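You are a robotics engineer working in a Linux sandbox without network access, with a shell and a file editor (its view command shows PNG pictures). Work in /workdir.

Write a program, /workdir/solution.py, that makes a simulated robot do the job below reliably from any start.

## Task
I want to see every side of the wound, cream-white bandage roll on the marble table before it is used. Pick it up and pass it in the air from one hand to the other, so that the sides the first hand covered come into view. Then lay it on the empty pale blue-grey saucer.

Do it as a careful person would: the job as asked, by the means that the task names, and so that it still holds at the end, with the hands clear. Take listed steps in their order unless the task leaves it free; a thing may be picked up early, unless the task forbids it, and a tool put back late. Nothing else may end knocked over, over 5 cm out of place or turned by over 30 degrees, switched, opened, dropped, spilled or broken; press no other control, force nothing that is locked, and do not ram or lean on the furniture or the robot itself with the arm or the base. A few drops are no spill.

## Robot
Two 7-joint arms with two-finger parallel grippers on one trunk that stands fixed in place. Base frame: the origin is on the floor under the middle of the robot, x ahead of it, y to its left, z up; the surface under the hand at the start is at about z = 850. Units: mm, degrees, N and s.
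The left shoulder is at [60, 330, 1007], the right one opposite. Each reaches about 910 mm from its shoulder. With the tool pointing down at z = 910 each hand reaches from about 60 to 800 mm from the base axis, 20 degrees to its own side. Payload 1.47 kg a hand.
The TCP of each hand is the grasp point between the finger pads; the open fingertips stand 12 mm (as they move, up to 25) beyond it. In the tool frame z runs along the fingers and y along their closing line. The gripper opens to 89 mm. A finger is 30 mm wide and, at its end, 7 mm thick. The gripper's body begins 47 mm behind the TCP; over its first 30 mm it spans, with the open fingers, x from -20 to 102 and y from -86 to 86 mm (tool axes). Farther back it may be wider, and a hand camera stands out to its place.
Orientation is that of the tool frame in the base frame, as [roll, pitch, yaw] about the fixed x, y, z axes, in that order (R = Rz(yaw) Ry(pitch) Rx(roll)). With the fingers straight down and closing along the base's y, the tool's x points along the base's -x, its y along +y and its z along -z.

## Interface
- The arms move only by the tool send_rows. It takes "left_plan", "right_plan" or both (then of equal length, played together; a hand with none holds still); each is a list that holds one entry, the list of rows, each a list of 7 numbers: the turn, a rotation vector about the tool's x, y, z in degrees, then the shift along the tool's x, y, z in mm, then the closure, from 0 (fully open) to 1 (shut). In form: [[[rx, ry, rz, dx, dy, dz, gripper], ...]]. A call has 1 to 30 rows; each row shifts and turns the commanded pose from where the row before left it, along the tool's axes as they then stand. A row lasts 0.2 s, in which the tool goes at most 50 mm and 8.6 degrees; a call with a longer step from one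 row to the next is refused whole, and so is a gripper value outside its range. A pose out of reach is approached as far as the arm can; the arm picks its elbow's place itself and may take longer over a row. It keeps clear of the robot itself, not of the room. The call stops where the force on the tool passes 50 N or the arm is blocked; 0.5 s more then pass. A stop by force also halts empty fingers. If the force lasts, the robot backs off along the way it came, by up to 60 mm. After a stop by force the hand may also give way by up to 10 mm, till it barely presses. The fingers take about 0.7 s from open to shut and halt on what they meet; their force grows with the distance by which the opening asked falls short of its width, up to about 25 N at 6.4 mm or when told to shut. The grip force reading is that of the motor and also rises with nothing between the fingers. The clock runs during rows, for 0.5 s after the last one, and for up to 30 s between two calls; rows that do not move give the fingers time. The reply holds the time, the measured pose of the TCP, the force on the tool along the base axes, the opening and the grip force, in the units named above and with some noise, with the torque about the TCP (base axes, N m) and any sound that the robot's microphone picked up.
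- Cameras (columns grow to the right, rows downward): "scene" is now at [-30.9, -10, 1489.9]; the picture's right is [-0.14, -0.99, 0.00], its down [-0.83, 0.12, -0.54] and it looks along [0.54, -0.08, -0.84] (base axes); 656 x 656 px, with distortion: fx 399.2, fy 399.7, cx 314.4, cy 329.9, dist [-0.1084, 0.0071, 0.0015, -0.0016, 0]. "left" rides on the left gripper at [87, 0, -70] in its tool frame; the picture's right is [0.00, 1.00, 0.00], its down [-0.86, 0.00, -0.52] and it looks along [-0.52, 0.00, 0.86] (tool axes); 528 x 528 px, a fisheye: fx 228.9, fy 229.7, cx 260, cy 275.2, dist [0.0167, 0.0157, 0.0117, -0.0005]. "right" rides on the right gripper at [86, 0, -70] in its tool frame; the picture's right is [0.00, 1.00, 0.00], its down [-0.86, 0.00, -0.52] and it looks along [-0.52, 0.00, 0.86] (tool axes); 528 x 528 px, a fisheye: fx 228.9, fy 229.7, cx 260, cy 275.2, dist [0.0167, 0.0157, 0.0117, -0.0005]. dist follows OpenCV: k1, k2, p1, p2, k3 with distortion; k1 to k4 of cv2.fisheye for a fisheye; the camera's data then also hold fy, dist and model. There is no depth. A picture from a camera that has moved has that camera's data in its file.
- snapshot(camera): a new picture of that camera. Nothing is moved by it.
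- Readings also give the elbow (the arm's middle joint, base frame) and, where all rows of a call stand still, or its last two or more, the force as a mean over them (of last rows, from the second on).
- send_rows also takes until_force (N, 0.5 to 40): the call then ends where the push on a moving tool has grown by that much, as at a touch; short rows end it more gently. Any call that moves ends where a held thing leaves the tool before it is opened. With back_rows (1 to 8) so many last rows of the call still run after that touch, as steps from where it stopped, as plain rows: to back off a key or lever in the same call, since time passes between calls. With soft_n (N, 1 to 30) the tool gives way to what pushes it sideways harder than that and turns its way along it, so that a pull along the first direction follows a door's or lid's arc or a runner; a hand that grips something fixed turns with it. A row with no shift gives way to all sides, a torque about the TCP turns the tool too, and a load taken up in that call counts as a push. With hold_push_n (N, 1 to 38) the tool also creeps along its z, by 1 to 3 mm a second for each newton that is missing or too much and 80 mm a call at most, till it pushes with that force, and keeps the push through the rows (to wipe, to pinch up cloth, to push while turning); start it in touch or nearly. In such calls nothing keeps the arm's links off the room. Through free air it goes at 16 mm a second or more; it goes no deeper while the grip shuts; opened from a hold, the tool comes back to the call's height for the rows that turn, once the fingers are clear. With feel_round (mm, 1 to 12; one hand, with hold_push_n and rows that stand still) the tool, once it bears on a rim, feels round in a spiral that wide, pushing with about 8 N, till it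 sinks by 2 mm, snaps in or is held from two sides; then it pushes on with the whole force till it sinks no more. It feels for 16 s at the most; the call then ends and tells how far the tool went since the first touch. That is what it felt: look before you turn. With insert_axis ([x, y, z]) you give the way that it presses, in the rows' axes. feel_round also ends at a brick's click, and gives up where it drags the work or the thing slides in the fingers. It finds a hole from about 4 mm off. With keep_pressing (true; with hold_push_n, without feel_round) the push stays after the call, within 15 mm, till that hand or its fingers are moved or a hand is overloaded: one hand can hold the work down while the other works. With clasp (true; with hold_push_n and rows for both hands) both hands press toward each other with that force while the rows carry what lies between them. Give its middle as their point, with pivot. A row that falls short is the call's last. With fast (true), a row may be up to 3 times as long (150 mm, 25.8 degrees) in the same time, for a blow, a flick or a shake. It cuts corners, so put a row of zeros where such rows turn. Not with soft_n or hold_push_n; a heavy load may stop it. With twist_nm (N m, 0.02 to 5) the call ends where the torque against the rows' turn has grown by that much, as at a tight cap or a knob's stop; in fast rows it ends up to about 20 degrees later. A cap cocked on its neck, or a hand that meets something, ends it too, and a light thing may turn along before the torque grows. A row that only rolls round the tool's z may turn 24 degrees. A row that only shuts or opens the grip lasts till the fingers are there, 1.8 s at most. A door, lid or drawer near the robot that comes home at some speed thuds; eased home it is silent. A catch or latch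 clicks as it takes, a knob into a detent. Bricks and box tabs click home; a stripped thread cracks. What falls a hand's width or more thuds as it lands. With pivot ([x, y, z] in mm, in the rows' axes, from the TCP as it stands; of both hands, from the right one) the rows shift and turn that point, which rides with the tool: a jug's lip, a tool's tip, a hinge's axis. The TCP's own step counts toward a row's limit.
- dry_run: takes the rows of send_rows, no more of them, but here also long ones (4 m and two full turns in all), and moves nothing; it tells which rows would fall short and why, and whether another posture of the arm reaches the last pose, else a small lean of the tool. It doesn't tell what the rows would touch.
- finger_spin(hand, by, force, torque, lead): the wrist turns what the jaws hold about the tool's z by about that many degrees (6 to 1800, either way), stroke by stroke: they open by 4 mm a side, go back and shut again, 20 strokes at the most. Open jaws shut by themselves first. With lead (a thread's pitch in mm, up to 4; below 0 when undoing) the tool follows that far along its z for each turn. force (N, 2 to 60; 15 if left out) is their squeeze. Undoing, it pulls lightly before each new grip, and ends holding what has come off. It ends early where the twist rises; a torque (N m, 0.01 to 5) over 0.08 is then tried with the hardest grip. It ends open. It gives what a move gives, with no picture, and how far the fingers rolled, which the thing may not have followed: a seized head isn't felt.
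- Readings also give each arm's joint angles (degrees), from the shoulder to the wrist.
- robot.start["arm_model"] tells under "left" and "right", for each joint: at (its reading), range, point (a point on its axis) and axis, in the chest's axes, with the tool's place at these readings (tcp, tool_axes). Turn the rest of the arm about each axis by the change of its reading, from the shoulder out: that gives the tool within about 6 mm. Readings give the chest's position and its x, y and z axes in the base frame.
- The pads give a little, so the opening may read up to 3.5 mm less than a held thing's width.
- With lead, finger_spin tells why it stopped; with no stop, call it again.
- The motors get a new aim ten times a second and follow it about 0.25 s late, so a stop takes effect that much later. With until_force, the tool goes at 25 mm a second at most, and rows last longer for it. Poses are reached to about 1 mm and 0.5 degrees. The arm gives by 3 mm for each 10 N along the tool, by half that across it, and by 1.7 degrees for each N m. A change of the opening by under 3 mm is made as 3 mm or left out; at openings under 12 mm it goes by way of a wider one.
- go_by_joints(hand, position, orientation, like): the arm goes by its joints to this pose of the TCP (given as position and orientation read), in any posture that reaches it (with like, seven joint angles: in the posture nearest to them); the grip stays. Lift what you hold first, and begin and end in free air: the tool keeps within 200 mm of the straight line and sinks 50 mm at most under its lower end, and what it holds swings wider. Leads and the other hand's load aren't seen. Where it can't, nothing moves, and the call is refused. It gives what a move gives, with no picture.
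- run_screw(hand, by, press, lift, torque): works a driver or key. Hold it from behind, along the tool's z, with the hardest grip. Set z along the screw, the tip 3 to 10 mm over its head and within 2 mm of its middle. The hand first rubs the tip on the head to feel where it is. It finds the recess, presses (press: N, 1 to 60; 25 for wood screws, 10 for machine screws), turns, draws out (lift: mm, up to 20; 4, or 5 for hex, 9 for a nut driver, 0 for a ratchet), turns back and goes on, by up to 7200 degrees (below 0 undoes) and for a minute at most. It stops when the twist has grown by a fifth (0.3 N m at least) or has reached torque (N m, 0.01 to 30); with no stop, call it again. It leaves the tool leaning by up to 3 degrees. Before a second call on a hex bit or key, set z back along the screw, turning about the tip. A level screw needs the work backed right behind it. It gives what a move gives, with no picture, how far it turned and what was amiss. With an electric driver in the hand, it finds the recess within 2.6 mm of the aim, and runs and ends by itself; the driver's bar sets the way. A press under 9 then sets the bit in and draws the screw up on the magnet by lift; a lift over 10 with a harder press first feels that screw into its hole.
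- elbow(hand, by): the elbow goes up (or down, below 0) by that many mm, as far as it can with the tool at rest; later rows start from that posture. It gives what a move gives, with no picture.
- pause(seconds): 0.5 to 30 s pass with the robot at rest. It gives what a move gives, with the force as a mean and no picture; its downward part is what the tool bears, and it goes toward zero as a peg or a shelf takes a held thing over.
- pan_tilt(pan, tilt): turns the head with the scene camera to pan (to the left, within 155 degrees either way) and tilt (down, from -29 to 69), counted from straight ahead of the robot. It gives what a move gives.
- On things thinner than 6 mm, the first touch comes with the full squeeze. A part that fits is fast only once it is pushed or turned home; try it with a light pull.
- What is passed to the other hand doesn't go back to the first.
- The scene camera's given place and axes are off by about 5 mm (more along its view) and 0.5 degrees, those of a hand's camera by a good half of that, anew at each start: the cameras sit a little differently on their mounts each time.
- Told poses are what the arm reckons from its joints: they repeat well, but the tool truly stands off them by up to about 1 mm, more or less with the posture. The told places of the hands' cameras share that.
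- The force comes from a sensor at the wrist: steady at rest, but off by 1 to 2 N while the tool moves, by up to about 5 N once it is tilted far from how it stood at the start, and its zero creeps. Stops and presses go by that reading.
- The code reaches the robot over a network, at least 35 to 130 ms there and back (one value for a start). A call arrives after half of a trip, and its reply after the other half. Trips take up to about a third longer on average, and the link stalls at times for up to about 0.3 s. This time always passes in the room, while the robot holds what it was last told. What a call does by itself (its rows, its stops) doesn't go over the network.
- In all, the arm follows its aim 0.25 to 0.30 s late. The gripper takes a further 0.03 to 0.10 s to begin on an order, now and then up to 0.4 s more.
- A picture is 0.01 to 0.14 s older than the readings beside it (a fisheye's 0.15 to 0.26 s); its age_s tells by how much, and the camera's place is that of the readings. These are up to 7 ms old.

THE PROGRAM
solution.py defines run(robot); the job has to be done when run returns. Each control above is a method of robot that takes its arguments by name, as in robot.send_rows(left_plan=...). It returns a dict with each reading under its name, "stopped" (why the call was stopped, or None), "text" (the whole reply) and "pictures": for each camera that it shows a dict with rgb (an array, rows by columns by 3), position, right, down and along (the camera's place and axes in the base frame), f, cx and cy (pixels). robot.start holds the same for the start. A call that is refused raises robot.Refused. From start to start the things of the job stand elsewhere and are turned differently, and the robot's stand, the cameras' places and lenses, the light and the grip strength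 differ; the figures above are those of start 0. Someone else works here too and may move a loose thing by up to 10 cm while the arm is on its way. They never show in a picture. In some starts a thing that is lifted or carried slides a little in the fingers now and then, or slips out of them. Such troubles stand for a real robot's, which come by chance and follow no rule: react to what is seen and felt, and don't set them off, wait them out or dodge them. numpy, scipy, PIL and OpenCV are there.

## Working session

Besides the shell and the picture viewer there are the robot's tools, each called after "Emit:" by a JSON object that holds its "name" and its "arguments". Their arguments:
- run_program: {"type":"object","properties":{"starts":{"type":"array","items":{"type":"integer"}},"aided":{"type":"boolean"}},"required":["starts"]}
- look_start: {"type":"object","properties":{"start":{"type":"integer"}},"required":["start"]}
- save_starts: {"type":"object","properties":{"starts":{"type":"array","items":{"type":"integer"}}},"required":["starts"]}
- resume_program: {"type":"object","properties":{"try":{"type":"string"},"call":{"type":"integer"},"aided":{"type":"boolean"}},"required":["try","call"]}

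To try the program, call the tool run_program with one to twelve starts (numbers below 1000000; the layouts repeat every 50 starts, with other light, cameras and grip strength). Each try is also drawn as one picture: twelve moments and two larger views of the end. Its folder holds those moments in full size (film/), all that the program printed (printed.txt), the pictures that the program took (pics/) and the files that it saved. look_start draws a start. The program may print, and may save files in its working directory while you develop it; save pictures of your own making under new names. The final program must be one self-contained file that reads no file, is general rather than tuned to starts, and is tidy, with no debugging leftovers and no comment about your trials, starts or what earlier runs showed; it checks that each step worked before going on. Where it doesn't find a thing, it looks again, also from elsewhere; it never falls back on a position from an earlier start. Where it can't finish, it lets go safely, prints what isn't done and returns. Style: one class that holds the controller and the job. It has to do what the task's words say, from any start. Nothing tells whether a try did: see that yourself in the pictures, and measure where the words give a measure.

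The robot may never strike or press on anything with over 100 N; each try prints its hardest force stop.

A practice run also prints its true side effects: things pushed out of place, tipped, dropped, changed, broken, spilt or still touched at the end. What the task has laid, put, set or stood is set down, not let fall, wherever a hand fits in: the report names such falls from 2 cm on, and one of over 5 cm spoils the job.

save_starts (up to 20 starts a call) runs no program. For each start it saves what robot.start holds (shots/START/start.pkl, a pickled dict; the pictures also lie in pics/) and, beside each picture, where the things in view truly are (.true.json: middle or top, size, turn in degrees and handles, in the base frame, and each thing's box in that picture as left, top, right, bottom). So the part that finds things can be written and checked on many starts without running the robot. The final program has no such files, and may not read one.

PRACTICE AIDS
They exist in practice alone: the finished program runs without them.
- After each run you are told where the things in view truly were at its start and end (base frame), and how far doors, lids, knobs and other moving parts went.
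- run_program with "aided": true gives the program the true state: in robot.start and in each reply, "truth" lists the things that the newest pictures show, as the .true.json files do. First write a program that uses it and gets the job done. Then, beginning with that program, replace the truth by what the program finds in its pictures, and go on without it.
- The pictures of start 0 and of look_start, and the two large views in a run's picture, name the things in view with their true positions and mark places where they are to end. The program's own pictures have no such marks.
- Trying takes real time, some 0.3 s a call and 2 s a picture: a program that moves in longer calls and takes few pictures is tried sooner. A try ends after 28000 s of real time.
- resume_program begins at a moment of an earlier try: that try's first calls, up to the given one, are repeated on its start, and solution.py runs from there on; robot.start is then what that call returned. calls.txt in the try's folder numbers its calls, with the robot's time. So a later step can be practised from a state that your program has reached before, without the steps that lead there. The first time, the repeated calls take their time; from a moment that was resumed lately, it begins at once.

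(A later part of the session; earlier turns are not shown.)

View /workdir/runs/015_start46/film.png

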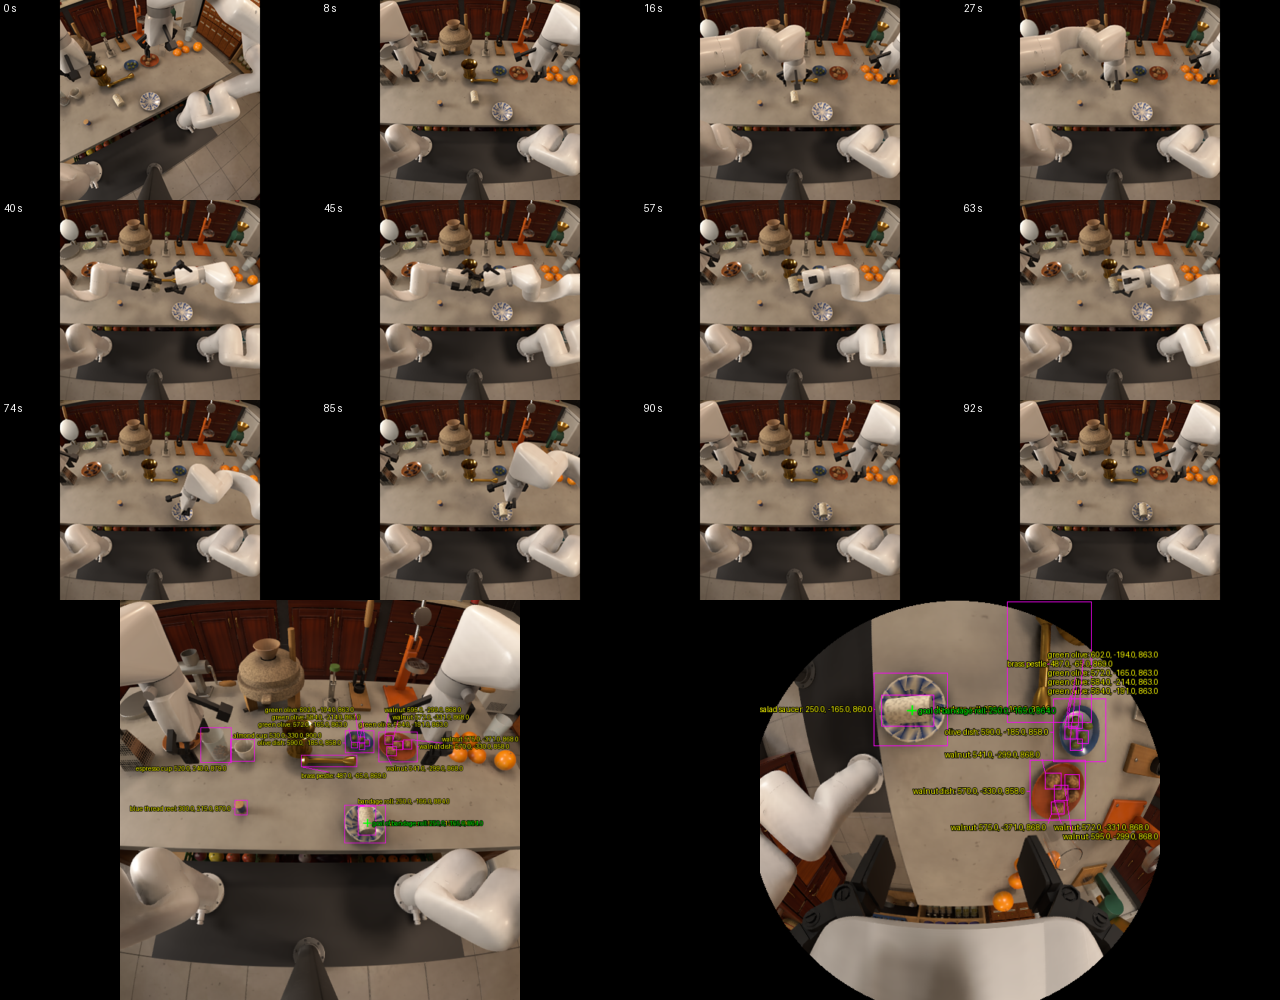

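View /workdir/runs/015_start49/film.png

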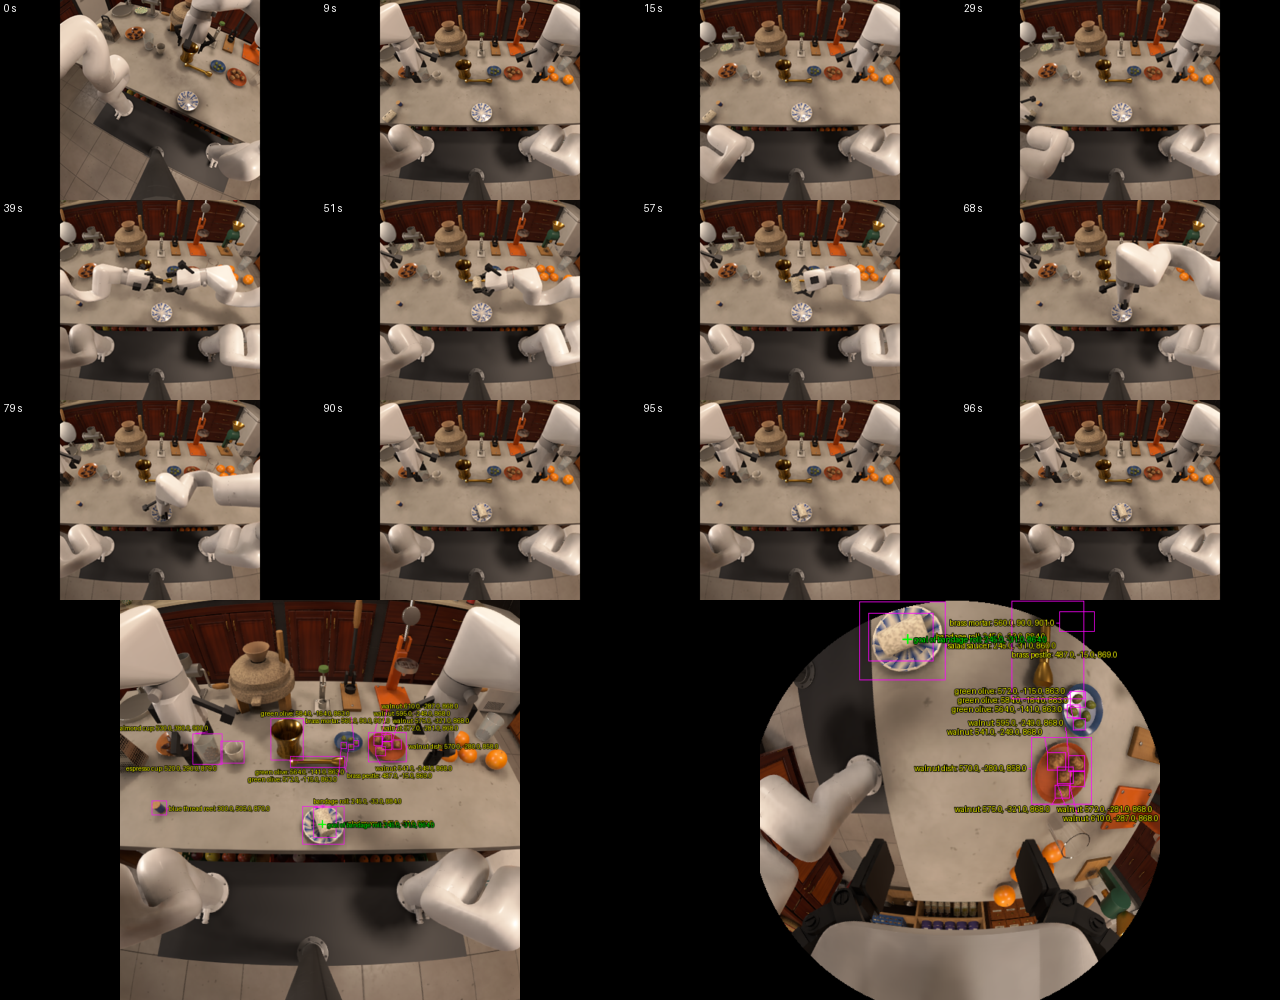

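View /workdir/runs/015_start47/film.png

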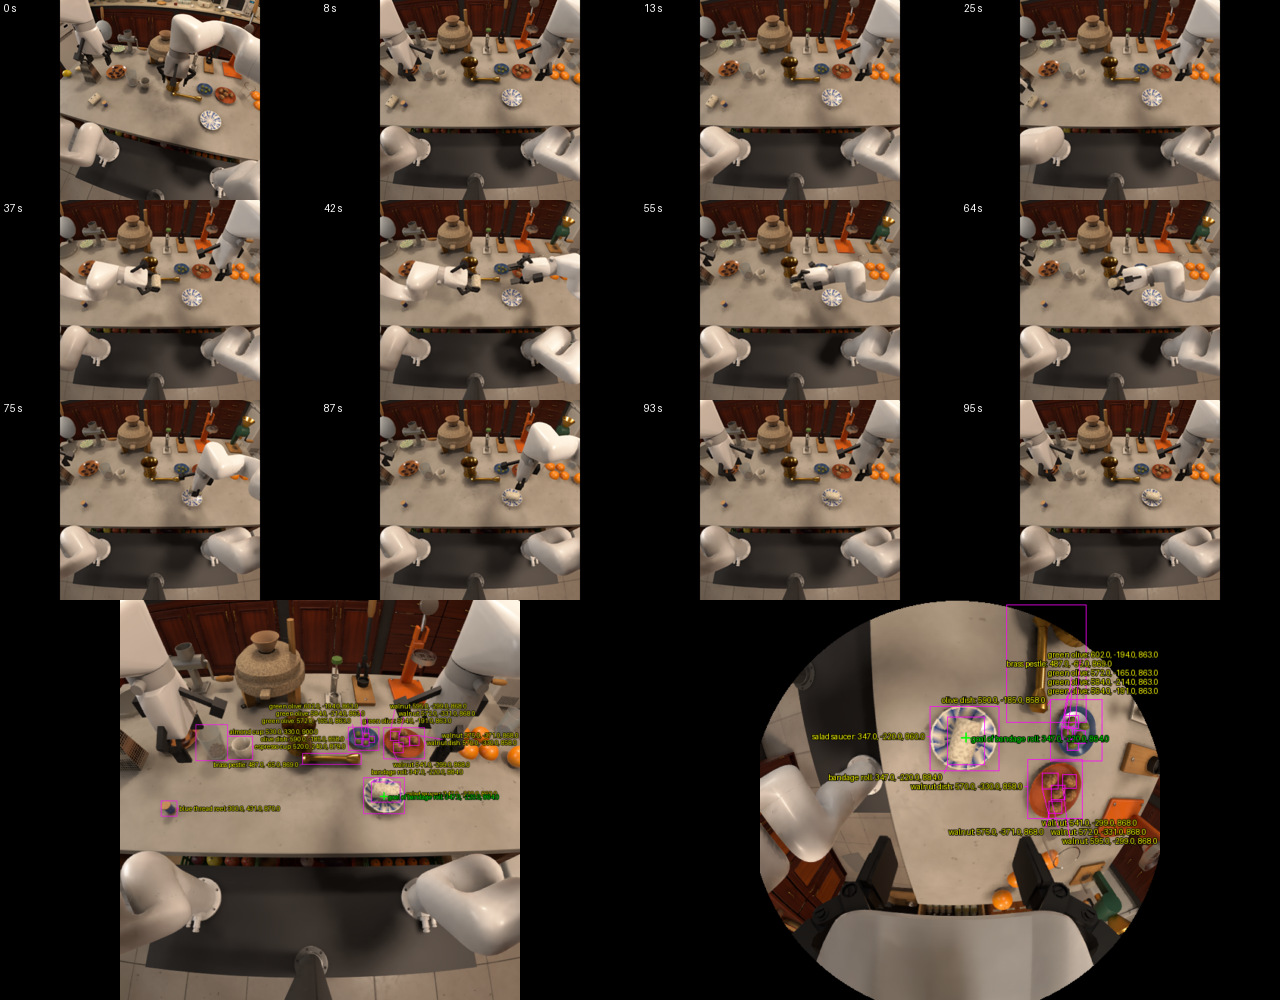

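```bash
cd /workdir && for s in 40 41 42 43 44 45 46 47 48 49; do echo "== $s: $(cat runs/015_start$s/printed.txt)"; done; echo; cut -c1-140 runs/015_start46/calls.txt
```

```text
== 40: The roll was passed from hand to hand, shown and laid on the saucer.
== 41: The roll was passed from hand to hand, shown and laid on the saucer.
== 42: The roll was passed from hand to hand, shown and laid on the saucer.
== 43: The roll was passed from hand to hand, shown and laid on the saucer.
== 44: The roll was passed from hand to hand, shown and laid on the saucer.
== 45: The roll was passed from hand to hand, shown and laid on the saucer.
== 46: The roll was passed from hand to hand, shown and laid on the saucer.
== 47: The roll was passed from hand to hand, shown and laid on the saucer.
== 48: The roll was passed from hand to hand, shown and laid on the saucer.
== 49: The roll was passed from hand to hand, shown and laid on the saucer.

1 2.4 s go_by_joints
2 4.7 s go_by_joints
3 6.1 s pan_tilt
4 6.9 s send_rows
5 7.7 s send_rows
6 7.7 s snapshot
7 7.8 s snapshot
8 7.9 s snapshot
9 10.3 s send_rows
10 12.3 s send_rows
11 12.3 s snapshot
12 15.5 s send_rows
13 16.7 s send_rows
14 20.4 s send_rows
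15 20.5 s snapshot
16 21.6 s send_rows
17 24.5 s send_rows
18 25.9 s send_rows
19 27.3 s send_rows
20 33.9 s send_rows
21 34.7 s send_rows
22 34.7 s snapshot
23 37.2 s send_rows
24 38.4 s send_rows
25 38.5 s snapshot
26 38.6 s snapshot
27 39.5 s send_rows
28 42.4 s send_rows
29 43.8 s send_rows
30 45.2 s send_rows
31 46.8 s send_rows
32 51.6 s send_rows
33 55.8 s send_rows
34 57.3 s pause
35 62.5 s send_rows
36 64.0 s pause
37 64.8 s send_rows
38 68.3 s send_rows
39 68.3 s snapshot
40 69.3 s send_rows
41 72.9 s send_rows
42 72.9 s snapshot
43 74.2 s send_rows
44 75.7 s send_rows
45 78.2 s send_rows
46 79.4 s send_rows
47 80.6 s send_rows
48 82.7 s pause
49 83.8 s send_rows
50 84.8 s send_rows
51 86.3 s send_rows
52 87.8 s send_rows
53 89.0 s send_rows
54 90.1 s pan_tilt
55 91.0 s send_rows
56 91.8 s send_rows
57 91.8 s snapshot
58 91.9 s snapshot
59 92.0 s snapshot
```

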